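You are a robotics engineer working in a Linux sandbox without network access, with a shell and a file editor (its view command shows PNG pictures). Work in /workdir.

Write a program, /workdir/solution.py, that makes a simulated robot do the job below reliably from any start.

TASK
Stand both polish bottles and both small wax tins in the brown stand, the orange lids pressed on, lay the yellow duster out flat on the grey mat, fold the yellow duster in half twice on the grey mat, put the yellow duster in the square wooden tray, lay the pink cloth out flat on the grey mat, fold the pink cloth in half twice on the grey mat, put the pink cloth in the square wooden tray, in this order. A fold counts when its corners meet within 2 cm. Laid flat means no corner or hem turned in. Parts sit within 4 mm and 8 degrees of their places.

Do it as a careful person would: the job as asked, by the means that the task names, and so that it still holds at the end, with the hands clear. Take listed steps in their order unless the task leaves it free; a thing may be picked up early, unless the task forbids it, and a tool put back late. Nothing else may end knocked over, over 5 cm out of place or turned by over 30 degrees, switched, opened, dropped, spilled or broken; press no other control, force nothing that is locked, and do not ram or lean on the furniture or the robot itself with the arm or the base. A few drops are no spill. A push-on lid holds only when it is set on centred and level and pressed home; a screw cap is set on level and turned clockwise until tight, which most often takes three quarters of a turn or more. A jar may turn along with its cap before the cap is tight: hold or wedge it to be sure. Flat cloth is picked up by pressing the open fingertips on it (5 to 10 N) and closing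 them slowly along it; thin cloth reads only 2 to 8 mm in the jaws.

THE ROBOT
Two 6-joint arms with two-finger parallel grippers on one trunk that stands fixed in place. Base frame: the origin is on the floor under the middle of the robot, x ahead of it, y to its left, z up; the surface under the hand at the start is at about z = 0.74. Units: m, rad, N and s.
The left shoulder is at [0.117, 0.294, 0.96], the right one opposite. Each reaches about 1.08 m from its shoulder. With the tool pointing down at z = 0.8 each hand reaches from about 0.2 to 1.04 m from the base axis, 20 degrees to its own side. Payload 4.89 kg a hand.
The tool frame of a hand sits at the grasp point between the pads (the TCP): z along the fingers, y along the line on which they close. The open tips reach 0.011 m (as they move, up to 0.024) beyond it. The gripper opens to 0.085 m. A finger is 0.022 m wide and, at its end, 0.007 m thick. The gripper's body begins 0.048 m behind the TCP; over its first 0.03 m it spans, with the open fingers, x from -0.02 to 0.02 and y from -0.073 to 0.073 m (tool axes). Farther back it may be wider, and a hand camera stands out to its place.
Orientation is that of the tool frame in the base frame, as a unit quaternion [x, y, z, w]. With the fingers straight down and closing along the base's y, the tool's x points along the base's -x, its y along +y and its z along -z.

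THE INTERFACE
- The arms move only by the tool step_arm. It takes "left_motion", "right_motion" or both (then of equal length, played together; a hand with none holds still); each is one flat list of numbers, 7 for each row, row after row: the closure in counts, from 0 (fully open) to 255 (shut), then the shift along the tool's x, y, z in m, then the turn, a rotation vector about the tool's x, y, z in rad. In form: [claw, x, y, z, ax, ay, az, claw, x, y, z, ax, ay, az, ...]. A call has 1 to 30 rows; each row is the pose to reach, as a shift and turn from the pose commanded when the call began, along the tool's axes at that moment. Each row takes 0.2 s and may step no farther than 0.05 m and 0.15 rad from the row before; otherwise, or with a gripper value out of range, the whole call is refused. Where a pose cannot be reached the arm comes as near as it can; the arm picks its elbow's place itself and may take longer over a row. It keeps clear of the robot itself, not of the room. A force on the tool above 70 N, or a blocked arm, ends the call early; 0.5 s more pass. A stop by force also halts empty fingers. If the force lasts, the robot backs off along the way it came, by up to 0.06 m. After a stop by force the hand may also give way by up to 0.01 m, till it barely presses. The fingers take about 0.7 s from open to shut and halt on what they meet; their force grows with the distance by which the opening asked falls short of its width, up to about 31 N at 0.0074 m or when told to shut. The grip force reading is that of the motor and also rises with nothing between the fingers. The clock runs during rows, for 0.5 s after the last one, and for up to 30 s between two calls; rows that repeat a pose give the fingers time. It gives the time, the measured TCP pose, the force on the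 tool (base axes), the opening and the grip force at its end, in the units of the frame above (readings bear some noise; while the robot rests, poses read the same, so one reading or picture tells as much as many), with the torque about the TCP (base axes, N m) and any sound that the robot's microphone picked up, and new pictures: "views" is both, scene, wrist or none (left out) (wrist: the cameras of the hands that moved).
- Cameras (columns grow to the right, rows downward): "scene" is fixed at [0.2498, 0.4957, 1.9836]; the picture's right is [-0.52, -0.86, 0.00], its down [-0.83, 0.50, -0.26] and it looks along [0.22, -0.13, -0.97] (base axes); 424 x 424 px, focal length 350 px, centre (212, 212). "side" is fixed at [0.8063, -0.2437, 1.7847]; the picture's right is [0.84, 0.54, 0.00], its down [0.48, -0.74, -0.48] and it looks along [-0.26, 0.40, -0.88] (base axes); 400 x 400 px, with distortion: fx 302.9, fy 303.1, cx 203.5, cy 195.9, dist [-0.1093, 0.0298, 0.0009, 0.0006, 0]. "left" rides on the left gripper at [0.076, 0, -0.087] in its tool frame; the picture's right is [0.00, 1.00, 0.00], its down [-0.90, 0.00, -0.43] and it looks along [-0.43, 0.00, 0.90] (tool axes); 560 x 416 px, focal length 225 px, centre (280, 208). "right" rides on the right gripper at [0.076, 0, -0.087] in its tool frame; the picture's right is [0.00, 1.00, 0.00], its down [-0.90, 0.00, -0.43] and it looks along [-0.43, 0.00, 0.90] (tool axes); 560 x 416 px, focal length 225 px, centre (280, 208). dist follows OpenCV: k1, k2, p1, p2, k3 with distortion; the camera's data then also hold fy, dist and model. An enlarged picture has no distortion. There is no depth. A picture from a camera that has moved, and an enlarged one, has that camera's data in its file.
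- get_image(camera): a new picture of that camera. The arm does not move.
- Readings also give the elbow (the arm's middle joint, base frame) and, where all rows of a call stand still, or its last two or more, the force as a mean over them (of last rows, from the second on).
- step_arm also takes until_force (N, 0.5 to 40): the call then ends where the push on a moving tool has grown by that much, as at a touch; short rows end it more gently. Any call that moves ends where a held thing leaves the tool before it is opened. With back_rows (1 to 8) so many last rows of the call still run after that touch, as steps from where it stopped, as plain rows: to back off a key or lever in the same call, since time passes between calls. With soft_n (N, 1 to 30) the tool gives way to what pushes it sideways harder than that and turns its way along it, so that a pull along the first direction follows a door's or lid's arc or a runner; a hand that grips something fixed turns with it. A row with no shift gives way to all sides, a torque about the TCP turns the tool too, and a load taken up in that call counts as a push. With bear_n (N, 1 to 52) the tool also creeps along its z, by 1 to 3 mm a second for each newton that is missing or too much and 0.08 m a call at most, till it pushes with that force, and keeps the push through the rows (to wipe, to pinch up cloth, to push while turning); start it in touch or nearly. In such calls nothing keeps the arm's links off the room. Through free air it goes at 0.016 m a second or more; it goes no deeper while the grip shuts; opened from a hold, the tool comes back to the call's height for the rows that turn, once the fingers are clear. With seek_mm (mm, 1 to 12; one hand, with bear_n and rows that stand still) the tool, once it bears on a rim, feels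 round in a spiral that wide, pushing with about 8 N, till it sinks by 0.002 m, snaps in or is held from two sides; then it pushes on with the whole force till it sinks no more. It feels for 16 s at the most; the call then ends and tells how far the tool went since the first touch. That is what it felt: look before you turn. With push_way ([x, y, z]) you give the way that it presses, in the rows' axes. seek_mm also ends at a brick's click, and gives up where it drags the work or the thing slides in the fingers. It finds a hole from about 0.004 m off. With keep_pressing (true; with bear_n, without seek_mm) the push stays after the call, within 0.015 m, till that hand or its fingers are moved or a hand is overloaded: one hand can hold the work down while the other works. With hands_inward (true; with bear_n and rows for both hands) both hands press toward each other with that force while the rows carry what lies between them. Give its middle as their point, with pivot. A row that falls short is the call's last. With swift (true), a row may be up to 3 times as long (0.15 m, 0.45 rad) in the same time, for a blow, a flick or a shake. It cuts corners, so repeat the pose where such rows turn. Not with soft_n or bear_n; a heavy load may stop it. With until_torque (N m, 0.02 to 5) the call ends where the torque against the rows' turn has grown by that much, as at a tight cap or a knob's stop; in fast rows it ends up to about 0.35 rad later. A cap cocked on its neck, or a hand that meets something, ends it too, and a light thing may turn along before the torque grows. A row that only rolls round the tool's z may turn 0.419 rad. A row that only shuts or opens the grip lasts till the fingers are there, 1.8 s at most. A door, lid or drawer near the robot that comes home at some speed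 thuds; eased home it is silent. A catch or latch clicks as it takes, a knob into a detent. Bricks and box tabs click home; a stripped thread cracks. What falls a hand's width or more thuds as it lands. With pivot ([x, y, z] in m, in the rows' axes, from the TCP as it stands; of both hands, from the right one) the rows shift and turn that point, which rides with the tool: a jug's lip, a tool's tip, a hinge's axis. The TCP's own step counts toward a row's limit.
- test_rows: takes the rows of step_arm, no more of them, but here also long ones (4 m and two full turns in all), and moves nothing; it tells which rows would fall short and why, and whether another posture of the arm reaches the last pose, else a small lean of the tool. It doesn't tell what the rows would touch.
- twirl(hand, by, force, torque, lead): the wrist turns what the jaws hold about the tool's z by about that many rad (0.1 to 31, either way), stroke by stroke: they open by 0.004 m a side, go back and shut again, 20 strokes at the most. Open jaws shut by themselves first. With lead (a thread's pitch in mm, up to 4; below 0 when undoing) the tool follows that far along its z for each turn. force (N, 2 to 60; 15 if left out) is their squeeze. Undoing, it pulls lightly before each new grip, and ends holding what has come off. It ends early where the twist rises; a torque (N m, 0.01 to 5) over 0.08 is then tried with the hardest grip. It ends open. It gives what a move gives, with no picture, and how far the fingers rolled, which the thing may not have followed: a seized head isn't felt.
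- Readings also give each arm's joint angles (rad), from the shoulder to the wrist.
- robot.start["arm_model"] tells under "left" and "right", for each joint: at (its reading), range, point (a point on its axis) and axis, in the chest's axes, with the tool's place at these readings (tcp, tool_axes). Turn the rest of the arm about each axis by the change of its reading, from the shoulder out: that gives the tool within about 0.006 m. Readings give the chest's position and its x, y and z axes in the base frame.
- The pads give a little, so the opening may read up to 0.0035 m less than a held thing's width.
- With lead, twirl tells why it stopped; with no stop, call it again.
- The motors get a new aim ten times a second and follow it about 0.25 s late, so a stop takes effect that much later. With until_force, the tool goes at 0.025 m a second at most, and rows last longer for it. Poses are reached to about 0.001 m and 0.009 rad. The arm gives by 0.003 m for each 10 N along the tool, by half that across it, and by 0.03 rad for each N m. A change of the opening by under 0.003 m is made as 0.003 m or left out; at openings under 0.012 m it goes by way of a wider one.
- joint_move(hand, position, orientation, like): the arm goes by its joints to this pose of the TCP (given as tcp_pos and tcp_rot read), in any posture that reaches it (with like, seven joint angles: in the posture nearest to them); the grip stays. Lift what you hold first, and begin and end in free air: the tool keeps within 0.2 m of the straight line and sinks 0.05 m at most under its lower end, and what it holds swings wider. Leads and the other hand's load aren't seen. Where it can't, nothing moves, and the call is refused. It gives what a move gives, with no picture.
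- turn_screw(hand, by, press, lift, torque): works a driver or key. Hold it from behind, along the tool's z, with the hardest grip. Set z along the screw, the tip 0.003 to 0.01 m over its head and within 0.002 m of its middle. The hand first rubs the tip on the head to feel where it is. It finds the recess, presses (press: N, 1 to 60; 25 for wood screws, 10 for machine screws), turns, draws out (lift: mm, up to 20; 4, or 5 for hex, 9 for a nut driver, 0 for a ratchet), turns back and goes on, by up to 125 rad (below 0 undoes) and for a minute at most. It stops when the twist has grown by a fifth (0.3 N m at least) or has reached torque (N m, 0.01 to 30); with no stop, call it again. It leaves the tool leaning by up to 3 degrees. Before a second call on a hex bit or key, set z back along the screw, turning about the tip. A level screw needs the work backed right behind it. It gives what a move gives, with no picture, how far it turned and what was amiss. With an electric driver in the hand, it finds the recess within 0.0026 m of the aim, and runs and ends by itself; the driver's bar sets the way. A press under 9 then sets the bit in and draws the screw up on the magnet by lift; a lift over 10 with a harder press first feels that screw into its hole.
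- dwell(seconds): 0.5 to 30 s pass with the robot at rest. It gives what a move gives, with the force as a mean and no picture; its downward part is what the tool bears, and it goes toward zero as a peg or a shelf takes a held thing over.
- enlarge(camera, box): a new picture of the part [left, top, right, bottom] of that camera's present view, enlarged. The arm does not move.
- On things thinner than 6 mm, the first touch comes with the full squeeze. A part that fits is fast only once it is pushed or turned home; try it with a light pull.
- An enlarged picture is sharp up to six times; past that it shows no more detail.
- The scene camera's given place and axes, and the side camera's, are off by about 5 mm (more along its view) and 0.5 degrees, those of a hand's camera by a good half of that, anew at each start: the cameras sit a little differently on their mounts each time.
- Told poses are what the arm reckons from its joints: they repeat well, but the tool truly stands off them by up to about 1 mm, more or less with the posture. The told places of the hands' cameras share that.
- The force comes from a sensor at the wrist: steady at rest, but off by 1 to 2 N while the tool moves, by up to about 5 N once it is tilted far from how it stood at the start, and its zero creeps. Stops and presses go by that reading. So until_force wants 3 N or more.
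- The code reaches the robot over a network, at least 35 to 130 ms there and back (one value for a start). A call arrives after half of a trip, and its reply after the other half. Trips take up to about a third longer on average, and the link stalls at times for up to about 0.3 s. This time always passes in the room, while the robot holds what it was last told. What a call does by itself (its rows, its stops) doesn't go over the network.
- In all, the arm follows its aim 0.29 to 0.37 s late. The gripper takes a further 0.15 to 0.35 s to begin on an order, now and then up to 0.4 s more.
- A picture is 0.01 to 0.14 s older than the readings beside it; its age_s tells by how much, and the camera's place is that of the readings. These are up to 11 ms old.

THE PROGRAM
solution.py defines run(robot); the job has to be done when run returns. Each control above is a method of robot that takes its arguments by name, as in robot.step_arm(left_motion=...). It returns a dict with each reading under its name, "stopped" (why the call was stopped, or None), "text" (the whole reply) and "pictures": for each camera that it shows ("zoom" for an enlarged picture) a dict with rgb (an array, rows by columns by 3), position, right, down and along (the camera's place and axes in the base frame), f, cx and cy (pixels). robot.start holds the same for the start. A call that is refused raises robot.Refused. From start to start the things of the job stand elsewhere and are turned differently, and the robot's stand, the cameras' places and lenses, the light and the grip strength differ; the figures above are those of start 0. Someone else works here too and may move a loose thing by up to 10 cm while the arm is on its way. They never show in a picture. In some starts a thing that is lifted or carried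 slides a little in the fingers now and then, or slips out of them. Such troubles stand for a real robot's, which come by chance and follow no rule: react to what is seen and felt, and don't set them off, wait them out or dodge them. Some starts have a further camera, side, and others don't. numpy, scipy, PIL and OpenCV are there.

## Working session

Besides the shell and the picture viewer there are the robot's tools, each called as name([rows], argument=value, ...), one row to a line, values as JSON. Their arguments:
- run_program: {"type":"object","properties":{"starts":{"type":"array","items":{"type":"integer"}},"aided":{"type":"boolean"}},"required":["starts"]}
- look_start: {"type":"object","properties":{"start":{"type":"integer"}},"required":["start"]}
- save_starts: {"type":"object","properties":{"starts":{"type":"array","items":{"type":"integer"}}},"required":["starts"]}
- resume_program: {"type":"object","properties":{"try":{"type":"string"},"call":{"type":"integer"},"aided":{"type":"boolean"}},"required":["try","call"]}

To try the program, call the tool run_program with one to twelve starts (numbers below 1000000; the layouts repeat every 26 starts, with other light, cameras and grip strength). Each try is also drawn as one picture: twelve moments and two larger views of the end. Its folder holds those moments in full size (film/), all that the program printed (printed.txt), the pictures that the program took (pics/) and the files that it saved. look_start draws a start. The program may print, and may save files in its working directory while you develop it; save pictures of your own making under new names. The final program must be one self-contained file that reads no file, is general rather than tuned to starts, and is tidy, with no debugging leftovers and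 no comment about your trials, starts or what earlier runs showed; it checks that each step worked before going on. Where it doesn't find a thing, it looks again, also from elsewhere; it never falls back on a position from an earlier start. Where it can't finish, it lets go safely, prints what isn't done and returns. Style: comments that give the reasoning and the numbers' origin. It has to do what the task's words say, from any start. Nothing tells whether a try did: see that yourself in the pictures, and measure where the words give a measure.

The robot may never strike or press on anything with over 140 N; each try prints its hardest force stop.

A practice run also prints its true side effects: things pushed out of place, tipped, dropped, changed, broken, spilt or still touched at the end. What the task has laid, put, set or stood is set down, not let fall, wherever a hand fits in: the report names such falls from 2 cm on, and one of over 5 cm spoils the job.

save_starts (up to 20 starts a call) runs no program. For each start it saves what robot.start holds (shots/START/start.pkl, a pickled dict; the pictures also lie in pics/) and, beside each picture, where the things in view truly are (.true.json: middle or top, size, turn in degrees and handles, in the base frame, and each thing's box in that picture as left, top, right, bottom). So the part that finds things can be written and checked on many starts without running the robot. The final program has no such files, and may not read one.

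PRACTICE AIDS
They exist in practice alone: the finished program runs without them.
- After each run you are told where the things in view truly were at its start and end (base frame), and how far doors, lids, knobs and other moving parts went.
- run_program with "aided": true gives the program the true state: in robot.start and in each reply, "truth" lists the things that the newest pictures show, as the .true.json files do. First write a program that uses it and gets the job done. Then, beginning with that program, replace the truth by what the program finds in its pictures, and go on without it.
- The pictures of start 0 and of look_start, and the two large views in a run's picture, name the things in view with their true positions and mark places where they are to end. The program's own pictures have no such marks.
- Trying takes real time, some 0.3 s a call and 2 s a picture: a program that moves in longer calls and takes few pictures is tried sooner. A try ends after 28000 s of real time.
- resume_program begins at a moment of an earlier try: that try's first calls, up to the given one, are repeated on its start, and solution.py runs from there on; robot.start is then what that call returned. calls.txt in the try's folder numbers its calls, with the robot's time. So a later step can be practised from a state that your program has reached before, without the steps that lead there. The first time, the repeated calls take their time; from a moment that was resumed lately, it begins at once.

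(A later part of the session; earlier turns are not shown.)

```bash
cd /workdir; cat src/50_scan.py src/90_run.py
```

```text
# ---------------------------------------------------------------------------------------------
# Seeing a cloth: its outline and its height, from several views of one hand camera
# ---------------------------------------------------------------------------------------------
@dataclass(frozen=True)
class Fabric:
    name: str
    fringe: float       # by how much its colour shows it wider than it is

    def colour(self, red, blue, light):
        """By log colour ratios against the mat. Where the pink one's stripes cross it is nearly
        neutral, but twice as bright as the mat."""
        if self is YELLOW:
            return (blue < -0.55) & (red > 0.03) & (red < -0.45 * blue)
        return (red > np.where(light > 0.45, 0.035, 0.11)) & (blue > -0.085)


YELLOW, PINK = Fabric('yellow duster', 0.0), Fabric('pink cloth', 0.002)
SHORT, LONG = 0.293, 0.315      # the sides of either cloth, measured in pictures of it lying flat
STEP = 0.002        # spacing of the points of an outline


def sweep_heights(views, cloths, grid, levels):
    """For each cell the level on which the views' fine textures agree best, and how well.

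    The cloth's edge and its shadow would drown the weave, so the texture is taken apart from them.
    """
    grains = []
    for view, cloth in zip(views, cloths):
        sizes = np.array([0.00078, 0.0033]) * view.lens[0, 0] / (view.place[2] - levels[0])     # the weave's, in pixels
        grains.append((view.grain(cloth, *sizes) + view.grain(~cloth, *sizes)) * view.free())
    scores = []
    for z in levels:
        maps = [grid.draw(view, grain, z) for view, grain in zip(views, grains)]
        joint, apart = sum(maps) ** 2, sum(m * m for m in maps)
        ratios = [cv2.GaussianBlur(joint, (0, 0), window) / (cv2.GaussianBlur(apart, (0, 0), window) + 0.05)
                  for window in np.array([0.0025, 0.006]) / grid.cell]
        scores.append((sum(ratios) / 2 - 1) / (len(views) - 1))
    scores = np.array(scores)
    best = np.clip(scores.argmax(axis=0), 1, len(levels) - 2)
    samples = [np.take_along_axis(scores, (best + k)[None], 0)[0] for k in (-1, 0, 1)]
    return np.interp(best + peak_shift(*samples), np.arange(len(levels)), levels), samples[1]


def largest_patch(mask):
    """The largest connected part of a mask, with its holes filled, and its contour in cells."""
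    mask = cv2.morphologyEx(mask.astype(np.uint8), cv2.MORPH_OPEN, np.ones((3, 3), np.uint8))
    contours = cv2.findContours(mask, cv2.RETR_EXTERNAL, cv2.CHAIN_APPROX_NONE)[0]
    if not contours:
        raise Trouble('the cloth is not in view')
    contour = max(contours, key=cv2.contourArea)
    return cv2.drawContours(np.zeros_like(mask), [contour], 0, 1, -1) > 0, contour[:, 0]


@dataclass
class Corner:
    """A tip of the outline. merit, 0 to 1, tells how much it looks like a bare corner of the cloth."""
    index: int
    xy: np.ndarray
    arms: tuple     # the ways that the outline takes from here, forward and backward
    angle: float
    merit: float


def crossing(a, b):
    """Where two lines meet, each given as a point and a direction."""
    normals = np.array([across(a[1]), across(b[1])])
    return np.linalg.lstsq(normals, [normals[0] @ a[0], normals[1] @ b[0]], rcond=None)[0]


class Hem:
    """One of the four sides of a cloth that lies more or less open, or of a folded one."""

    def __init__(self, points, rim):
        self.points, self.rim = points, rim
        core = np.float32(points[len(points) // 8:-(len(points) // 8)] * 1000)
        line = cv2.fitLine(core, cv2.DIST_L1, 0, 0.01, 0.01).ravel().astype(float)
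        self.along = line[:2] * np.sign(line[:2] @ (points[-1] - points[0]))
        self.inward = across(self.along)
        self.line = (line[2:] / 1000, self.along)

    def join(self, before, after):
        """Its ends are where its line meets those of its neighbours."""
        self.ends = np.array([crossing(before.line, self.line), crossing(self.line, after.line)])
        self.length = dist(*self.ends)
        self.middle = self.ends.mean(axis=0)

    def at(self, run):
        """The point of the outline that far along from the first end."""
        return self.points[np.argmin(np.abs((self.points - self.ends[0]) @ self.along - run))]

    def line_near(self, end):
        """The line that it follows from 25 to 75 mm off one of its ends."""
        points = self.points[np.abs(np.abs((self.points - end) @ self.along) - 0.05) < 0.025]
        return self.line if len(points) < 8 else (points.mean(axis=0), unit(points[-4:].mean(axis=0) - points[:4].mean(axis=0)))


class Tip:
    """The outermost point of a corner. A curled one is too small for the map of heights, but its
    height shows by how far its silhouette reaches in each view."""

    def __init__(self, scan, hem, before):
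        outward, near = -unit(hem.inward + before.inward), hem.ends[0]
        ways = np.array([turned(outward, angle) for angle in (-0.4, -0.2, 0, 0.2, 0.4)])
        shapes = [view.ground(silhouette, scan.floor) for view, silhouette in zip(scan.views, scan.silhouettes)]
        reaches = np.array([(shape @ ways.T).max(axis=0) for shape in shapes])
        slants = np.array([ways @ (near - view.place[:2]) / (view.place[2] - scan.floor) for view in scan.views])
        change = slants - slants.mean(axis=0)
        self.height = float(np.clip(np.sum(change * reaches) / np.sum(change ** 2), 0, 0.04))
        self.xy = np.linalg.lstsq(ways, np.mean(reaches - self.height * slants, axis=0), rcond=None)[0]
        # It falls short of where its two hems would meet. A square tip is 8 mm wide 4 mm from its end.
        self.short = (crossing(hem.line_near(near), before.line_near(near)) - self.xy) @ outward
        self.width = np.median([np.ptp(shape[shape @ outward > (shape @ outward).max() - 0.004] @ across(outward)) for shape in shapes])
        self.curl = np.hypot(self.height, max(self.short, 0))
        self.turned_in = self.short + (self.width - self.height) / 2 > 0.011


class Scan:
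    """The cloth as it lies. The outline runs anticlockwise; rim is the height just inside it."""

    def __init__(self, views, grey, fabric, centre, half, floor=MAT_Z):
        self.views, self.grey, self.fabric = views, grey, fabric
        self.grid = grid = Grid(centre, half, 0.001)
        levels = floor + np.r_[np.arange(-0.006, 0.03, 0.001), np.arange(0.03, 0.07, 0.0015)]
        cloths = [cv2.morphologyEx(fabric.colour(*view.chroma(grey)).astype(np.uint8), cv2.MORPH_CLOSE,
                                   np.ones((3, 3), np.uint8)) > 0 for view in views]
        self.floor, self.silhouettes = floor, [largest_patch(cloth)[1] for cloth in cloths]
        z, self.trust = sweep_heights(views, cloths, grid, levels)
        z = cv2.medianBlur(z.astype(np.float32), 5)
        seen = [grid.draw(view, view.free(), z) for view in views]
        votes = sum(s * grid.draw(view, np.float32(cloth), z) for view, cloth, s in zip(views, cloths, seen))
        self.mask, contour = largest_patch(cv2.GaussianBlur(votes / np.maximum(sum(seen), 1), (0, 0), 1) > 0.55)
        self.photo = grid.draw(views[0], views[0].rgb, z)  # dev
        self.area = self.mask.sum() * grid.cell ** 2
        self.middle = grid.points()[self.mask].mean(axis=0)
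        self.height = z - self.ground(z, floor)
        self.trace(contour)
        self.corners = self.find_corners()

    def ground(self, z, floor):
        """The bare surface round the cloth as the cameras see it, so that their errors cancel."""
        gap = cv2.distanceTransform((~self.mask).astype(np.uint8), cv2.DIST_L2, 3) * self.grid.cell
        bare = (gap > 0.012) & (gap < 0.05) & (self.trust > 0.5) & (np.abs(z - floor) < 0.005)
        if bare.sum() < 2000:
            return floor
        terms = np.dstack([self.grid.points() - self.middle, np.ones(z.shape)])
        fit = least_squares(lambda c: terms[bare][::7] @ c - z[bare][::7], [0, 0, floor], loss='cauchy', f_scale=0.001)
        return terms @ fit.x

    def trace(self, contour):
        line = self.grid.xy(contour[::-1] if cv2.contourArea(contour, oriented=True) < 0 else contour)
        line = sum(np.roll(line, k, axis=0) for k in range(-2, 3)) / 5
        line = np.vstack([line, line[:1]])
        run = np.r_[0, np.cumsum(np.linalg.norm(np.diff(line, axis=0), axis=1))]
        marks = np.arange(0, run[-1] - STEP / 2, STEP)
        self.outline = np.column_stack([np.interp(marks, run, line[:, k]) for k in (0, 1)])
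        chord = np.roll(self.outline, -4, axis=0) - np.roll(self.outline, 4, axis=0)
        self.inward = across(chord.T).T / np.linalg.norm(chord, axis=1, keepdims=True)
        self.rim, self.band = self.inside(0.004, 0.012), self.inside(0.008, 0.024)

    def inside(self, near, far):
        """For each point of the outline, the cloth's height between two distances inward."""
        heights = np.median([self.grid.read(self.height, self.outline + depth * self.inward)
                             for depth in np.linspace(near, far, 5)], axis=0)
        return np.median([np.roll(heights, k) for k in range(-3, 4)], axis=0)

    def stretch(self, start, count, values=None):
        """count points of the outline (or their values) from start on; backward if count < 0."""
        values = self.outline if values is None else values
        return values[(start + np.sign(count) * np.arange(abs(count))) % len(values)]

    def find_corners(self):
        ahead, behind = (np.roll(self.outline, -k, axis=0) - self.outline for k in (9, -9))
        angles = (bearing(behind.T) - bearing(ahead.T)) % (2 * np.pi)
        least = np.min([np.roll(angles, k) for k in range(-8, 9)], axis=0)
        corners = []
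        for index in np.flatnonzero((angles == least) & (angles < 2.5)):
            arms, wobble, lines = [], 0, []
            for sense in (1, -1):
                points = self.stretch(index + 3 * sense, 15 * sense)
                arm = unit(points[-4:].mean(axis=0) - points[:4].mean(axis=0))
                wobble = max(wobble, np.ptp(points @ across(arm)))
                arms.append(arm)
                lines.append((points.mean(axis=0), arm))
            angle = (bearing(arms[1]) - bearing(arms[0])) % (2 * np.pi)
            meet = crossing(*lines)
            blunt = dist(meet, self.outline[index])
            rim = np.percentile(self.stretch(index - 14, 29, self.rim), 80)
            # A bare corner is square, sharp, straight-sided and lies low; a fold stands over 10 mm high.
            doubt = np.array([(abs(angle - np.pi / 2) - 0.12) / 0.3, (blunt - 0.004) / 0.005,
                              (wobble - 0.002) / 0.004, (rim - 0.004) / 0.005])
            merit = float(np.exp(-np.sum(np.maximum(doubt, 0) ** 2)))
            corners.append(Corner(index, meet if blunt < 0.005 else self.outline[index], tuple(arms), angle, merit))
        return corners

    @cached_property
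    def hems(self):
        """The outline cut into four, anticlockwise, at its farthest points along the diagonals."""
        tilt = np.radians(cv2.minAreaRect(np.float32(self.outline * 1000))[2])
        cuts = [int(np.argmax(self.outline @ way(tilt + (k + 0.5) * np.pi / 2))) for k in range(4)]
        counts = np.maximum((np.roll(cuts, -1) - cuts) % len(self.outline), 12) + 1
        hems = [Hem(self.stretch(cut, n), self.stretch(cut, n, self.rim)) for cut, n in zip(cuts, counts)]
        for k, hem in enumerate(hems):
            hem.join(hems[k - 1], hems[(k + 1) % 4])
        return hems

    @cached_property
    def tips(self):
        """For each side, the tip of the corner at which it begins."""
        return [Tip(self, self.hems[k], self.hems[k - 1]) for k in range(4)]

    def side(self, outward):
        """The index of the side that faces this way."""
        return int(np.argmin([hem.inward @ outward for hem in self.hems]))

    def breadth(self, k, near):
        """How far side k lies from the opposite one, at the most, within 5 cm of a point."""
        hem, opposite = self.hems[k], self.hems[k - 2]
        runs = np.abs((hem.points - near) @ hem.along)
        return ((hem.points[runs < runs.min() + 0.05] - opposite.line[0]) @ opposite.inward).max() - self.fabric.fringe

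    def peak(self, near, radius):
        """The cloth's greatest height round a point, bar the highest tenth, which may be noise."""
        inside = self.mask & (np.linalg.norm(self.grid.points() - near, axis=2) < radius) & (self.trust > 0.3)
        return np.percentile(self.height[inside], 90) if inside.any() else 0.0

    def picture(self, truth=None, marks=()):  # dev
        a = self.photo[:, :, ::-1].copy()  # dev
        b = cv2.applyColorMap(np.clip((self.height + 0.002) / 0.024 * 255, 0, 255).astype('u1'), cv2.COLORMAP_TURBO)  # dev
        b[~self.mask] //= 3  # dev
        px = lambda p: tuple(int(round(x)) for x in self.grid.cells(np.array(p)[:2]))  # dev
        for p, r in zip(self.outline, self.rim):  # dev
            cv2.circle(a, px(p), 0, (0, 255, 0) if r < 0.005 else (255, 255, 0) if r < 0.008 else (0, 0, 255), -1)  # dev
        for c in self.corners:  # dev
            cv2.putText(a, '%d' % (c.merit * 99), px(c.xy), 0, 0.45, (255, 255, 255), 1)  # dev
        for i, p in enumerate(truth['own_corners'] if truth else []):  # dev
            cv2.circle(b, px(p), 5, (255, 255, 255), 1); cv2.putText(b, '%d' % i, px(np.array(p)[:2] + 0.005), 0, 0.45, (255, 255, 255), 1)  # dev
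        for p, d in marks:  # dev
            cv2.line(a, px(p - d), px(p + d), (255, 0, 0), 2)  # dev
        pad = lambda m: cv2.copyMakeBorder(m, *[max(0, x) for n in m.shape[:2] for x in ((520 - n) // 2, 520 - n - (520 - n) // 2)], 0)[:520, :520]  # dev
        return np.vstack([pad(a), pad(b)])  # dev


@dataclass
class Flaw:
    """A place where a flat cloth would reach, and how far inward of it the cloth really begins."""
    xy: np.ndarray
    inward: np.ndarray
    depth: float
    offset: np.ndarray      # from the cloth's middle

    def among(self, treated):
        """Whether it has been treated before and has not got much better since."""
        same = [old for old in treated if old.inward @ self.inward > 0.8 and dist(old.offset, self.offset) < 0.06]
        return bool(same) and self.depth > min(old.depth for old in same) - 0.009


class Sheet:
    """The rectangle that the cloth would cover if all of it lay flat.

    Where the cloth is short, either of two opposite sides could be the one that is turned in. A
    true hem lies lower than a fold, and a side that has been ironed in vain is likelier a true hem.
    """

    def __init__(self, scan, ironed=()):
        self.scan = scan
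        trust = 1 / (1 + (np.maximum(scan.band, 0) / 0.007) ** 2)
        trust *= 1 + 0.35 * np.any([scan.inward @ flaw.inward > 0.9 for flaw in ironed], axis=0)
        best = -np.inf
        sides = np.array([SHORT, LONG])
        for hem, half, anchor in itertools.product(scan.hems, (sides / 2, sides[::-1] / 2), np.ndindex(2, 2)):
            axes = np.array([hem.along, hem.inward])
            local = scan.outline @ axes.T
            low, high = np.percentile(local, [6, 94], axis=0)
            middle = np.where(anchor, high - half, low + half)
            out = (np.abs(local - middle) - half).max(axis=1)
            score = trust @ np.exp(-(out / 0.004) ** 2) - 2 * np.sum(out > 0.007)
            if score > best:
                best, self.axes, self.half, self.middle, self.beyond = score, axes, half, middle @ axes, out.max()

    def clip(self, xy, margin):
        return self.middle + np.clip(self.axes @ (xy - self.middle), margin - self.half, self.half - margin) @ self.axes

    def flaws(self, ironed):
        """Deepest first, 7 cm apart. A hem that is turned in is short by 20 mm or more, a corner by
        10 mm and blunt. One that has been ironed may still curl up, and be short by up to 15 mm."""
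        runs = np.linspace(-1, 1, 13)
        spots = {(a, b) for run in runs for end in (-1, 1) for a, b in ((run, end), (end, run))}
        found = []
        for spot in sorted(spots):
            xy = self.middle + (self.half * spot) @ self.axes
            edge = self.scan.outline[np.argmin(np.linalg.norm(self.scan.outline - xy, axis=1))]
            flaw = Flaw(xy, unit(edge - xy), dist(edge, xy), xy - self.middle)
            limit = 0.0155 if any(dist(old.offset, flaw.offset) < 0.05 for old in ironed) else 0.012
            if any(tip.turned_in and dist(tip.xy, xy) < 0.03 for tip in self.scan.tips):
                limit = 0.009
            if flaw.depth > limit and not self.scan.grid.read(self.scan.mask, xy):
                found.append(flaw)
        flaws = []
        for flaw in sorted(found, key=lambda flaw: -flaw.depth):
            if all(dist(flaw.xy + flaw.depth * flaw.inward, other.xy + other.depth * other.inward) > 0.07 for other in flaws):
                flaws.append(flaw)
        return flaws


# ---------------------------------------------------------------------------------------------
# The job
# ---------------------------------------------------------------------------------------------
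PATIENCE = 26000    # s of real time, of the 28000 that the job may take


def run(robot):
    deadline = time.time() + PATIENCE
    deadline = time.time() + V.get('limit', 3300)  # dev
    rig = Rig(robot)
    hands, tray = Hands(rig), Tray(rig)
    hands.chance = np.random.default_rng(int(robot.start['pictures']['scene']['position'][0] * 1e5))  # dev
    try:
        rig.survey()
        pickle.dump((rig.mount, rig.grey, rig.mat), open('rig.pkl', 'wb'))  # dev
        tray.find()
    except Trouble as trouble:
        print('Nothing is done:', trouble)
        return
    parts = Parts(rig, tray)
    try:
        if V.get('noparts'): rig.boxes['parts'] = (np.r_[rig.mat + [-0.32, -0.6], 0], np.r_[rig.mat + [-0.04, -0.275], 0.83]); parts.stand = rig.mat + [-0.015, -0.411]; raise Trouble('skipped')  # dev
        parts.run()
    except Trouble as trouble:
        print('Not done:', trouble)
        note('PARTSFAILED', trouble)  # dev
    note('parts done', rig.state['time'], time.time() - _T0)  # dev
    along = way(np.pi / 2) if parts.along is None else parts.along
    rig.keep_clear_of('stand', parts.stand, along, STAND_HALF, SEAT[LID] + LID.height)
    rig.keep_clear_of('bottles', parts.stand - 0.07 * along, along, (0.045, 0.012), SEAT[BOTTLE] + BOTTLE.height - 0.006)
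    for fabric in (YELLOW, PINK):
        note('CLOTH', fabric.name)  # dev
        try:
            Cloth(rig, hands, tray, fabric).run(deadline)
            tray.level += 0.012     # four layers as they lie
            note('DONE')  # dev
        except Trouble as trouble:
            print('Not done:', trouble)
            note('FAILED', trouble)  # dev
    with suppress(Trouble):
        rig.travel({hand: rig.park(hand) for hand in HANDS}, JAW)
    note('end', rig.state['time'], time.time() - _T0)  # dev
```

```bash
cd /workdir; cat src/55_hands.py; cat tmp/fake.py tmp/t23.py
```

```text
# ---------------------------------------------------------------------------------------------
# Moves with cloth. Their poses give the fingertips: their middle, and their lowest edge's height.
# ---------------------------------------------------------------------------------------------
TIPS = tip_reach(0.0)
BLADE = 0.029           # pushed at its edge, the cloth stands up in the jaws from about this far in
PLEAT = 0.016           # the jaws' opening at which a pleat has risen fully
RELEASE_Z = 0.016       # let go this high, a fingertip meets the standing hem with some leverage
# Shut on nothing the jaws read up to 1.2 mm; on one layer from 1.6, on two 2.3, on four 3.2 mm.
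ONE_LAYER, FOUR_LAYERS = 0.0014, 0.0029
V = dict()  # dev


@dataclass
class Grip:
    """A pinch: the middle of the open jaws, and the line of closing, which points into the cloth."""
    xy: np.ndarray
    inward: np.ndarray
    gap: float
    force: float = 6.0      # with which the fingertips bear down
    tilt: float = 0.0       # the inner finger is the lower one by this angle
    least: float = ONE_LAYER    # what the shut jaws have to read
    most: float = JAW
    pleat: float = 0.0      # with both fingers on flat cloth: the opening at which bearing down ends
    hump: float = 0.0       # how much cloth a first stroke gathers, to make a taller pleat

    def holds(self, reading):
        return self.least <= reading <= self.most


def edge_grip(edge, inward, depth=BLADE, **options):
    """One finger comes down on the cloth and the other on the mat, 7 mm off the edge."""
    gap = depth + 0.007
    return Grip(edge + (depth - gap / 2) * inward, inward, gap, **options)


def sole(poses, gap):
    """How far the lowest edge of leaning fingertips lies under their middle."""
    return np.abs(frames(poses)[:, 2, :2]) @ [0.011, gap / 2 + 0.007]


def lay_curve(length, drag):
    """(ground covered, height) for laying down a cloth that hangs this long.

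    At first the lower edge just trails, which unrolls it.
    """
    return np.array([[0, length + 0.025], [0.15 * drag, length + 0.002], [drag, 0.88 * length],
                     [0.4 * length + 0.93 * drag, 0.54 * length + 0.011],
                     [length + 0.82 * drag, RELEASE_Z + 0.012], [length + drag + 0.005, RELEASE_Z]])


@dataclass
class Plan:
    """A move with cloth for one hand or two: from the pinches up, and then down to the release."""
    grips: dict
    starts: dict
    up: dict
    down: dict
    pull: np.ndarray        # the way that the hands go at the end
    turn: float = 0.0       # by how much the cloth is turned on the way
    hem: bool = False       # whether a hem is held, which has to be stroked down at the end
    fold: bool = False      # whether a pleat is held, which the front finger has to slip out from under

    def leads(self, side):
        """Whether that side of the cloth, as it lies now, is to the fore on the way down."""
        return turned(side, self.turn) @ self.pull > 0

    def leave(self, end):
        """The open fingers' way from the release on. A hem keeps the bend that it had in the jaws;
        the rear finger lays it over and presses it."""
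        half = max(grip.gap for grip in self.grips.values()) / 2
        steps = ([(half, RELEASE_Z - 0.003), (half + 0.010, 0.008), (half + 0.015, 0.004), (half + 0.015, -0.006)] if self.hem
                 else [(0.025, RELEASE_Z + 0.02)] if self.fold else [])
        return [at_height(shifted(end, run * self.pull), MAT_Z + z) for run, z in steps]

    def whole(self):
        """All its poses, from a place over and beside the pinches on. Two hands may not get any
        farther apart than they began, so their way down is gone through that way as well."""
        paths = {}
        for hand, start in self.starts.items():
            down = [*self.down[hand], *self.leave(self.down[hand][-1])[:3]]
            paths[hand] = [*self.approach(hand), start, *self.up[hand], *down]
            if len(self.starts) == 2 and self.widening() > 0.01:
                paths[hand] += list(shifted(down[::-1], self.up[hand][-1][:2] - down[0][:2]))
        return paths

    def widening(self):
        return dist(self.down[LEFT][0][:2], self.down[RIGHT][0][:2]) - dist(self.starts[LEFT][:2], self.starts[RIGHT][:2])

    def approach(self, hand):
        outward = self.starts[hand][:2] - np.mean([q[:2] for q in self.starts.values()], axis=0)
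        aside = unit(outward) * np.clip(0.13 - np.linalg.norm(outward), 0, 0.05)
        return shifted(raised(self.starts[hand], 0.11), aside), raised(self.starts[hand], 0.05)


class Hands:
    """Plans such moves and carries them out."""

    def __init__(self, rig):
        self.rig = rig
        self.chance = np.random.default_rng(0)      # varies near-equal choices, so no dead end repeats

    # ----- planning

    def pinch_poses(self, hand, grip, turn=0.0, lean=(0, 0)):
        """The fingertips' poses for a grip, either way round. They lean as near as they can to
        lean, but only about the line of closing, so that both tips stay on the ground."""
        neutral = heading(hand, grip.xy) - turn / 2
        first = neutral + wrap(bearing(grip.inward) - np.pi / 2 - neutral, np.pi)
        found = []
        for yaw in (first, first - np.pi * np.sign(first - neutral + 1e-9)):
            leans = way(yaw) @ lean + np.array([0, 1, -1, 2, -2, 3, -3, 4, -4, 5, -5]) * 0.11
            poses = np.array([pose(grip.xy, MAT_Z, yaw, by * way(yaw) - grip.tilt * grip.inward)
                              for by in leans if abs(by) < 0.6])
            arms = [Posture(hand, backed(q, TIPS)) for q in (poses, raised(poses, 0.05))]
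            good = np.all([arm.in_reach() for arm in arms], axis=0)
            good &= arms[0].room(self.rig.corner, self.rig.boxes.values()) > 0.006
            found += list(poses[good][:1])
        return found

    def tool_paths(self, paths, step, gap=None):
        """Dense paths of the TCPs for waypoints of the fingertips."""
        dense = {hand: within_reach(hand, path, TIPS) for hand, path in blend(paths, step).items()}
        for hand, path in dense.items():
            path[:, 2] += sole(path, self.rig.opening[hand] if gap is None else gap)
        return dense

    def strain(self, plan):
        """What speaks against a plan: lean, wrist roll, or no room at all."""
        for paths, step in ((plan.down, 1.0), (plan.whole(), 0.09))[not plan.fold:]:    # the quick test first
            dense = self.tool_paths(paths, step, 0.0)
            if self.rig.clearance(dense, {hand: self.rig.park(hand) for hand in HANDS}) < 0.006:
                return np.inf
        leans = [np.linalg.norm(path[:, 4:], axis=1).max() for path in dense.values()]
        rolls = [np.abs(Posture(hand, path).roll).max() for hand, path in dense.items()]
        return sum(leans) + 2 * max(0, max(leans) - 0.5) + 0.1 * sum(rolls)

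    def easiest(self, options):
        """Of (handicap, plan) pairs the plan with the least handicap and strain, or None."""
        ranked = []
        for handicap, plan in options:
            least = sum(np.linalg.norm(q[4:]) + 0.1 * max(abs(heading(hand, p) - p[3]) for p in (q, plan.down[hand][-1]))
                        for hand, q in plan.starts.items())
            handicap += 0.05 * self.chance.normal()
            ranked.append((handicap + least, handicap, plan))
        best = (np.inf, None)
        for bound, handicap, plan in sorted(ranked, key=lambda option: option[0])[:600]:
            if bound < best[0]:
                best = min(best, (handicap + self.strain(plan), plan), key=lambda option: option[0])
        note('  plans', len(ranked), round(best[0], 2))  # dev
        return best[1]

    def slides(self, grip, slide, turn=0.0):
        """Ways for either hand to bear on the cloth at the grip, turn it and slide it along the ground."""
        for hand in HANDS:
            for start in self.pinch_poses(hand, grip, turn):
                path = [pose(grip.xy, MAT_Z, start[3] + by, turned(start[4:], by)) for by in (turn / 2, turn) if turn]
                path.append(shifted(path[-1] if turn else start, slide))
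                # A lean along the line of closing, for the sake of reach, would lift one fingertip.
                rock = np.abs((within_reach(hand, path, TIPS) - path)[:, 4:] @ turned(grip.inward, turn)).max()
                yield 0.6 * dist(self.rig.pose(hand)[:3], start[:3]) + 4 * rock, Plan(
                    {hand: grip}, {hand: start}, {hand: []}, {hand: path}, unit(slide), turn)

    def hangs(self, grips, curve, width, line, pull, tip=0.0):
        """Ways to lift a cloth by the grips (given by hand), let it hang over line and lay it down
        by the curve along pull. Two hands end up abreast, width apart, and lean away from each
        other as need be. With tip the fingers point backward by that angle on the way down."""
        middle = np.mean([grip.xy for grip in grips.values()], axis=0)
        fold = any(grip.pleat or grip.hump for grip in grips.values())
        if len(grips) == 2:
            now = bearing(grips[LEFT].xy - grips[RIGHT].xy)
            turns = [wrap(bearing(then) - now) for then in (across(pull), -across(pull))
                     if min(np.sin(now), then[1]) > -0.75]      # else the arms would cross
            turns = [turn for turn in turns if abs(turn) < 2.0]
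            leans = (0, 0.2, 0.35)
        else:
            (hand, grip), = grips.items()
            now, turns, leans = 0, [wrap(bearing(pull) - bearing(sense * grip.inward)) for sense in (1, -1)], [0]
        for turn, apart in itertools.product(turns, leans):
            outs = {hand: (len(grips) - 1) * SIDE[hand] * way(now) for hand in grips}
            ways = [self.pinch_poses(hand, grip, turn, -apart * outs[hand]) for hand, grip in grips.items()]
            for starts in itertools.product(*ways):
                plan = Plan(grips, dict(zip(grips, starts)), {}, {}, pull, turn, hem=not fold, fold=fold)
                for hand, start in plan.starts.items():
                    grip, out = grips[hand], outs[hand]
                    lean = -apart * out
                    yaw = start[3] + turn - wrap(start[3] + turn - bearing(across(pull)), np.pi)
                    plan.up[hand] = [pose(middle + t * (line - middle) + dist(grip.xy, middle) * turned(out, t * turn),
                                          MAT_Z + (curve[0, 1] + 0.035 if t else 0.7 * curve[0, 1] + 0.012),
                                          start[3] + t * (yaw - start[3]), turned(lean, t * turn)) for t in np.linspace(0, 1, 7)]
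                    plan.down[hand] = [tipped(pose(line + run * pull + width / 2 * turned(out, turn), MAT_Z + z, yaw, turned(lean, turn)),
                                              -tip * (1 if z > 0.04 else 0.5) * pull) for run, z in curve]
                yield 0.15 * abs(turn) + apart, plan

    # ----- acting

    def tips(self, hand):
        q = self.rig.pose(hand)
        return raised(backed(q, -TIPS), -sole(q, self.rig.opening[hand])[0])

    def go(self, paths, step=0.04, **options):
        """Moves the fingertips on from where they are. A cloth that slips out is not chased: the
        move ends as planned, over the mat, and the next look shows what has become of it."""
        paths = {hand: [self.tips(hand), *np.atleast_2d(path)] for hand, path in paths.items()}
        return self.rig.move(self.tool_paths(paths, step), step=0.049, despite_loss=True, **options)

    def hover(self, plan, gap):
        rig, hands = self.rig, list(plan.starts)
        goals = {hand: rig.park(hand) for hand in HANDS}
        goals.update({hand: within_reach(hand, plan.approach(hand)[0], TIPS) for hand in hands})
        rig.travel(goals, gap, floor=0.88)
        self.go({hand: plan.approach(hand)[1] for hand in hands})

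    def press(self, poses, force):
        """Comes down on the cloth gently and bears on it."""
        rig = self.rig
        self.go({hand: raised(q, -0.004) for hand, q in poses.items()}, 0.005, until_force=4)
        if any(self.tips(hand)[2] > MAT_Z + 0.024 for hand in poses):
            raise Trouble('the fingers have met something above the cloth')
        rig.move({hand: rig.pose(hand) for hand in poses}, hold=2, despite_loss=True, bear_n=force)

    def jaws(self, hands, gaps, rise=0.0, **options):
        """Takes the jaws through these openings, a row each, with the hands in place or raised."""
        rig = self.rig
        rig.move({hand: [np.r_[raised(rig.pose(hand), rise), gap] for gap in gaps] for hand in hands}, despite_loss=True, **options)

    def pinch(self, plan):
        """Presses the open fingertips down, shuts them slowly and checks the catch a little higher."""
        rig, grip = self.rig, next(iter(plan.grips.values()))
        self.hover(plan, grip.gap)
        self.press(plan.starts, grip.force)
        self.peek(plan, 'pressed')  # dev
        note('  bear', rig.state['time'], [(float(self.tips(h)[2].round(4)), float(rig.force(h)[2])) for h in plan.starts])  # dev
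        if grip.hump:
            self.jaws(plan.starts, grip.gap - grip.hump * np.array([0.25, 0.5, 0.75, 1, 1]), bear_n=grip.force)
            self.jaws(plan.starts, (grip.gap - grip.hump, grip.gap, grip.gap), 0.009)
            self.press(plan.starts, grip.force)
        if grip.pleat:      # once it stands, fingers that bore down any longer would drag it askew
            self.jaws(plan.starts, np.linspace(grip.gap, grip.pleat, 6)[1:], bear_n=grip.force)
            self.jaws(plan.starts, (grip.pleat, grip.pleat, grip.pleat / 2, 0, 0), 0.004)
        else:
            self.jaws(plan.starts, (*np.linspace(grip.gap, 0.01, 7)[1:], 0, 0), bear_n=grip.force)
        note('  shut', rig.state['time'], [(float(self.tips(h)[2].round(4)), float(rig.force(h)[2]), rig.gap(h)) for h, g in plan.grips.items()])  # dev
        self.go({hand: [raised(self.tips(hand), z) for z in (0.004, 0.008, 0.012, 0.025)] for hand in plan.starts})
        note('  lifted', rig.state['time'], [(rig.gap(h), rig.state[h + '_grip_force']) for h in plan.starts])  # dev
        self.peek(plan, 'lifted')  # dev
        if not all(grip.holds(rig.gap(hand)) for hand, grip in plan.grips.items()):
            self.go({hand: at_height(self.tips(hand), MAT_Z + RELEASE_Z) for hand in plan.starts})
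            raise Trouble('a pinch caught too little or too much')

    def peek(self, plan, tag=''):  # dev
        if not V.get('peek'): return  # dev
        hand = V.get('peeker') if V.get('peeker') in plan.starts else list(plan.starts)[0]; im = self.rig.look(hand, [100, 60, 460, 328]).rgb[:, :, ::-1]  # dev
        cv2.imwrite('peek_%s_%03d_%s.jpg' % (V['tag'], V.setdefault('n', 0), tag), cv2.resize(im, (360, 268), interpolation=cv2.INTER_AREA)); V['n'] += 1  # dev
        t = next((t for t in self.rig.truth or [] if t['name'] == V.get('name')), None)  # dev
        mid = self.tips(hand)[:3] * [1, 1, 0] + [0, 0, MAT_Z]; ax = turned(plan.pull, -plan.turn) if tag in ('pressed', 'risen', 'lifted') else plan.pull  # dev
        if t: note('    @', tag, ((np.array(t['own_corners']) - mid) @ np.array([[*ax, 0], [*across(ax), 0], [0, 0, 1]]).T * 1000).round().astype(int).tolist())  # dev

    def stretch(self, plan):
        """Draws the hands apart till the cloth between them is taut, and fits the way down to that."""
        self.go({hand: at_height(plan.down[hand][0], self.tips(hand)[2]) for hand in HANDS}, 0.003, until_force=3)
        line = self.tips(LEFT)[:2] - self.tips(RIGHT)[:2]
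        narrower = dist(plan.down[LEFT][0][:2], plan.down[RIGHT][0][:2]) - np.linalg.norm(line) + 0.003
        note('  stretch', self.rig.state['time'], np.linalg.norm(line), narrower, [(self.rig.force(h), self.rig.gap(h)) for h in HANDS])  # dev
        for hand in HANDS:
            plan.down[hand] = shifted(plan.down[hand], -SIDE[hand] * narrower / 2 * unit(line))

    def release(self, plan):
        """Leaves what has been laid down."""
        rig, hands = self.rig, list(plan.starts)
        note('  laid', rig.state['time'], [rig.gap(h) for h in hands])  # dev
        self.peek(plan, 'laid')  # dev
        rig.set_gap(hands, max(grip.gap for grip in plan.grips.values()), despite_loss=True)
        if plan.hem:
            self.go({hand: plan.leave(self.tips(hand)) for hand in hands}, 0.005, until_force=4)
        elif plan.fold:
            self.go({hand: plan.leave(self.tips(hand)) for hand in hands}, 0.01)
        rig.withdraw(hands, 0.09)

    def drag(self, plan):
        """Slides the cloth as it lies: the pads grip it better than the mat does."""
        (hand, grip), = plan.grips.items()
        self.hover(plan, grip.gap)
        self.press(plan.starts, grip.force)
        path = self.tool_paths({hand: [plan.starts[hand], *plan.down[hand]]}, 0.012)[hand]
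        sunk = self.tips(hand)[2] - MAT_Z
        self.rig.move({hand: raised(path, sunk)}, despite_loss=True, bear_n=grip.force)
        self.rig.withdraw([hand], 0.07)

    def iron(self, plan):
        """The inner finger pins the cloth and stays put; the outer one, as the jaws open and the
        hand follows, lays back what is turned over."""
        (hand, grip), = plan.grips.items()
        self.hover(plan, grip.gap)
        self.press(plan.starts, grip.force)
        start, rows = self.rig.pose(hand), []
        for run in np.arange(0.002, dist(plan.down[hand][-1][:2], grip.xy) + 0.0005, 0.002):
            gap = grip.gap + 2 * run
            rise = tip_reach(gap) - tip_reach(grip.gap) + np.sin(grip.tilt) * run
            rows.append(np.r_[backed(shifted(start, run * plan.pull), rise), gap])
        self.rig.move({hand: rows}, despite_loss=True, bear_n=grip.force)
        self.peek(plan)  # dev
        self.rig.withdraw([hand], 0.07)

    def let_go(self, safe):
        """After trouble: brings what may hang from the hands down toward a safe place, and leaves."""
        rig = self.rig
        shut = [hand for hand in HANDS if rig.opening[hand] < 0.01 and rig.gap(hand) >= ONE_LAYER]
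        if shut and min(self.tips(hand)[2] for hand in shut) > MAT_Z + 0.04:
            to_safe = safe - np.mean([self.tips(hand)[:2] for hand in shut], axis=0)
            for share in (1, 0.5, 0):
                over = {hand: shifted(self.tips(hand), share * to_safe) for hand in shut}
                paths = {hand: [self.tips(hand), q, at_height(q, MAT_Z + 0.03)] for hand, q in over.items()}
                if rig.clearance(self.tool_paths(paths, 0.04)) > -0.005:
                    with suppress(Trouble):
                        self.go({hand: path[1:] for hand, path in paths.items()})
                    break
        for hand in HANDS:
            with suppress(Trouble):
                if rig.opening[hand] < 0.03:
                    rig.set_gap([hand], 0.04, despite_loss=True)
            with suppress(Trouble):
                if rig.pose(hand)[2] < 0.85:
                    rig.withdraw([hand], 0.09)
import sys,pickle,time,glob; sys.path.insert(0,'tmp')
from sol import *
import sol
from summ import things
class FakeRobot:
    class Refused(Exception): pass
    def __init__(s):
        s.p={LEFT:np.array([0.45,0.5,1.05]),RIGHT:np.array([0.5,-0.3,1.05])}
        s.R={h:DOWN.copy() for h in HANDS}; s.yaw={h:0.0 for h in HANDS}; s.g={h:JAW for h in HANDS}; s.t=0; s.calls=0; s.trace=[]
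        s.start=s.read(None)
    def read(s,stopped):
        d=dict(time=round(s.t,1),text='',stopped=stopped)
        for h in HANDS:
            d[h+'_tcp_pos']=list(s.p[h]); d[h+'_tcp_rot']=list(Rotation.from_matrix(s.R[h]).as_quat())
            d[h+'_wrist_force']=[0,0,0]; d[h+'_finger_gap']=max(s.g[h],0.004); d[h+'_grip_force']=0
            d[h+'_joint angles']=[0]*6+[SIDE[h]*(s.yaw[h]-heading(h,s.p[h]))]
        return d
    def step_arm(s,left_motion=None,right_motion=None,until_force=None,bear_n=None,**o):
        m={h:np.reshape(x,(-1,7)) for h,x in ((LEFT,left_motion),(RIGHT,right_motion)) if x is not None}
        n={len(x) for x in m.values()}; assert len(n)==1 and max(n)<=30
        p0={h:s.p[h].copy() for h in m}; R0={h:s.R[h].copy() for h in m}
        s.calls+=1; s.t+=0.6
        for i in range(max(n)):
            s.t+=0.2
            for h,rows in m.items():
                p=p0[h]+R0[h]@rows[i,1:4]; R=R0[h]@Rotation.from_rotvec(rows[i,4:]).as_matrix()
                if dist(p,s.p[h])>0.05 or Rotation.from_matrix(R@s.R[h].T).magnitude()>0.15: raise s.Refused('step too long %s %s'%(dist(p,s.p[h]),Rotation.from_matrix(R@s.R[h].T).magnitude()))
                s.yaw[h]+=wrap(bearing(-R[:2,0])-s.yaw[h]); s.p[h]=p; s.R[h]=R; s.g[h]=JAW*(1-rows[i,0]/255)
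                s.trace.append((h,p.copy(),s.yaw[h],s.g[h]))
            if until_force and any((s.p[h]+s.R[h][:,2]*tip_reach(s.g[h]))[2]<MAT_Z+0.002 for h in m): return s.read('the force has changed by as much as was asked')
        return s.read(None)
def load(f,shift=None):
    d=pickle.load(open(f'runs/{f}.pkl','rb')); fab=YELLOW if d['name'][0]=='y' else PINK
    views=[dict(p) for p in d['views']]; c=np.array(d['centre'])
    if shift is not None:
        for p in views: p['position']=np.array(p['position'])+np.r_[shift,0]
        c=c+shift
    return Scan([View(p,d['mount']) for p in views],d['grey'],fab,c,d.get('half',0.26),d.get('floor',MAT_Z)),d
def matof(s): return np.array([k[1] for k in things(s) if k[0]=='grey mat'][0][:2])
def rig_for(mat):
    rig=Rig(FakeRobot()); rig.mat=mat; rig.corner=mat+WALLS
    st=mat+[-0.015,-0.411]
    rig.keep_clear_of('stand', st, way(np.pi / 2), STAND_HALF, SEAT[LID] + LID.height)
    rig.keep_clear_of('bottles', st + [0, -0.07], way(np.pi / 2), (0.045, 0.012), SEAT[BOTTLE] + BOTTLE.height - 0.006)
    rig.keep_clear_of('tray', mat+[0.18,-0.415], way(np.pi/2), TRAY_HALF, TRAY_RIM)
    rig.robot.p={h:rig.park(h)[:3] for h in HANDS}; rig.robot.R={h:frames(rig.park(h))[0] for h in HANDS}; rig.robot.yaw={h:rig.park(h)[3] for h in HANDS}
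    rig.state=rig.robot.read(None)
    return rig
sol.note=lambda *a: print(*a) if not str(a[0]).startswith(('  bear','  shut','  lifted','  laid','  ironed','  stretch','  !!','  plans')) else None
Cloth.show=lambda *a: None
def synth(centre,a,b,yaw=0.0):
    sc=Scan.__new__(Scan); sc.grid=g=Grid(centre,0.26,0.001)
    d=g.points()-centre
    sc.mask,contour=largest_patch((np.abs(d@way(yaw))<a/2)&(np.abs(d@across(way(yaw)))<b/2))
    sc.height=np.where(sc.mask,0.0015,0).astype(np.float32); sc.trust=np.ones(sc.mask.shape); sc.area=a*b; sc.middle=np.array(centre)
    sc.trace(contour); sc.corners=sc.find_corners(); return sc
from fake import *
import traceback
out=[]
sol.note=lambda *a: out.append(' '.join(map(str,a))) if not str(a[0]).startswith(('  bear','  shut','  lifted','  laid','  ironed','  stretch','  !!','  plans')) else None
Hands.peek=lambda *a: None
cv2.imwrite=lambda *a: None
V['tag']='x'
for s in map(int,sys.argv[1:]):
    mat=matof(s); print('==',s,mat)
    for rep in range(2):
        rig=rig_for(mat); tray=Tray(rig); tray.middle,tray.along=mat+[0.2-0.04*rep,-0.43],way(1.48+0.18*rep)
        tray.find=lambda: rig.travel({LEFT: rig.park(LEFT), RIGHT: rig.vantage(RIGHT, tray.middle, 0.42, heading(RIGHT, tray.middle))}, JAW, hold=2)
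        rig.truth=[]
        h=Hands(rig); h.chance=np.random.default_rng(s)
        c=Cloth(rig,h,tray,PINK); out.clear(); T=time.time()
        try:
            sc=synth(c.site,0.292,0.313,0.05+rep*np.pi/2)
            c.fold_once(sc)
            if c.open_side is None: raise Trouble('no fold1')
            for _ in range(2):
                if not c.ridge_side.any():
                    sc=synth(c.place,0.157,0.293,bearing(c.open_side)); out.append('%s'%c.on_mat(sc.outline)); c.fold_again(sc)
            sc=synth(c.place,0.148,0.158,bearing(c.ridge_side))
            out.append('%s %s'%(c.on_mat(sc.outline),(c.place-mat).round(2)))
            c.stow(sc)
            sc=synth(c.place,0.148,0.158,bearing(c.ridge_side))
            c.stow(sc)
        except Trouble as e: out.append('TROUBLE %s'%e)
        except Exception: traceback.print_exc()
        print('  ',' | '.join(re.sub(r'\[\[\[.*','',x.strip().replace('array','').replace(' ',''))[:62] for x in out),'%.1fs'%(time.time()-T))
```

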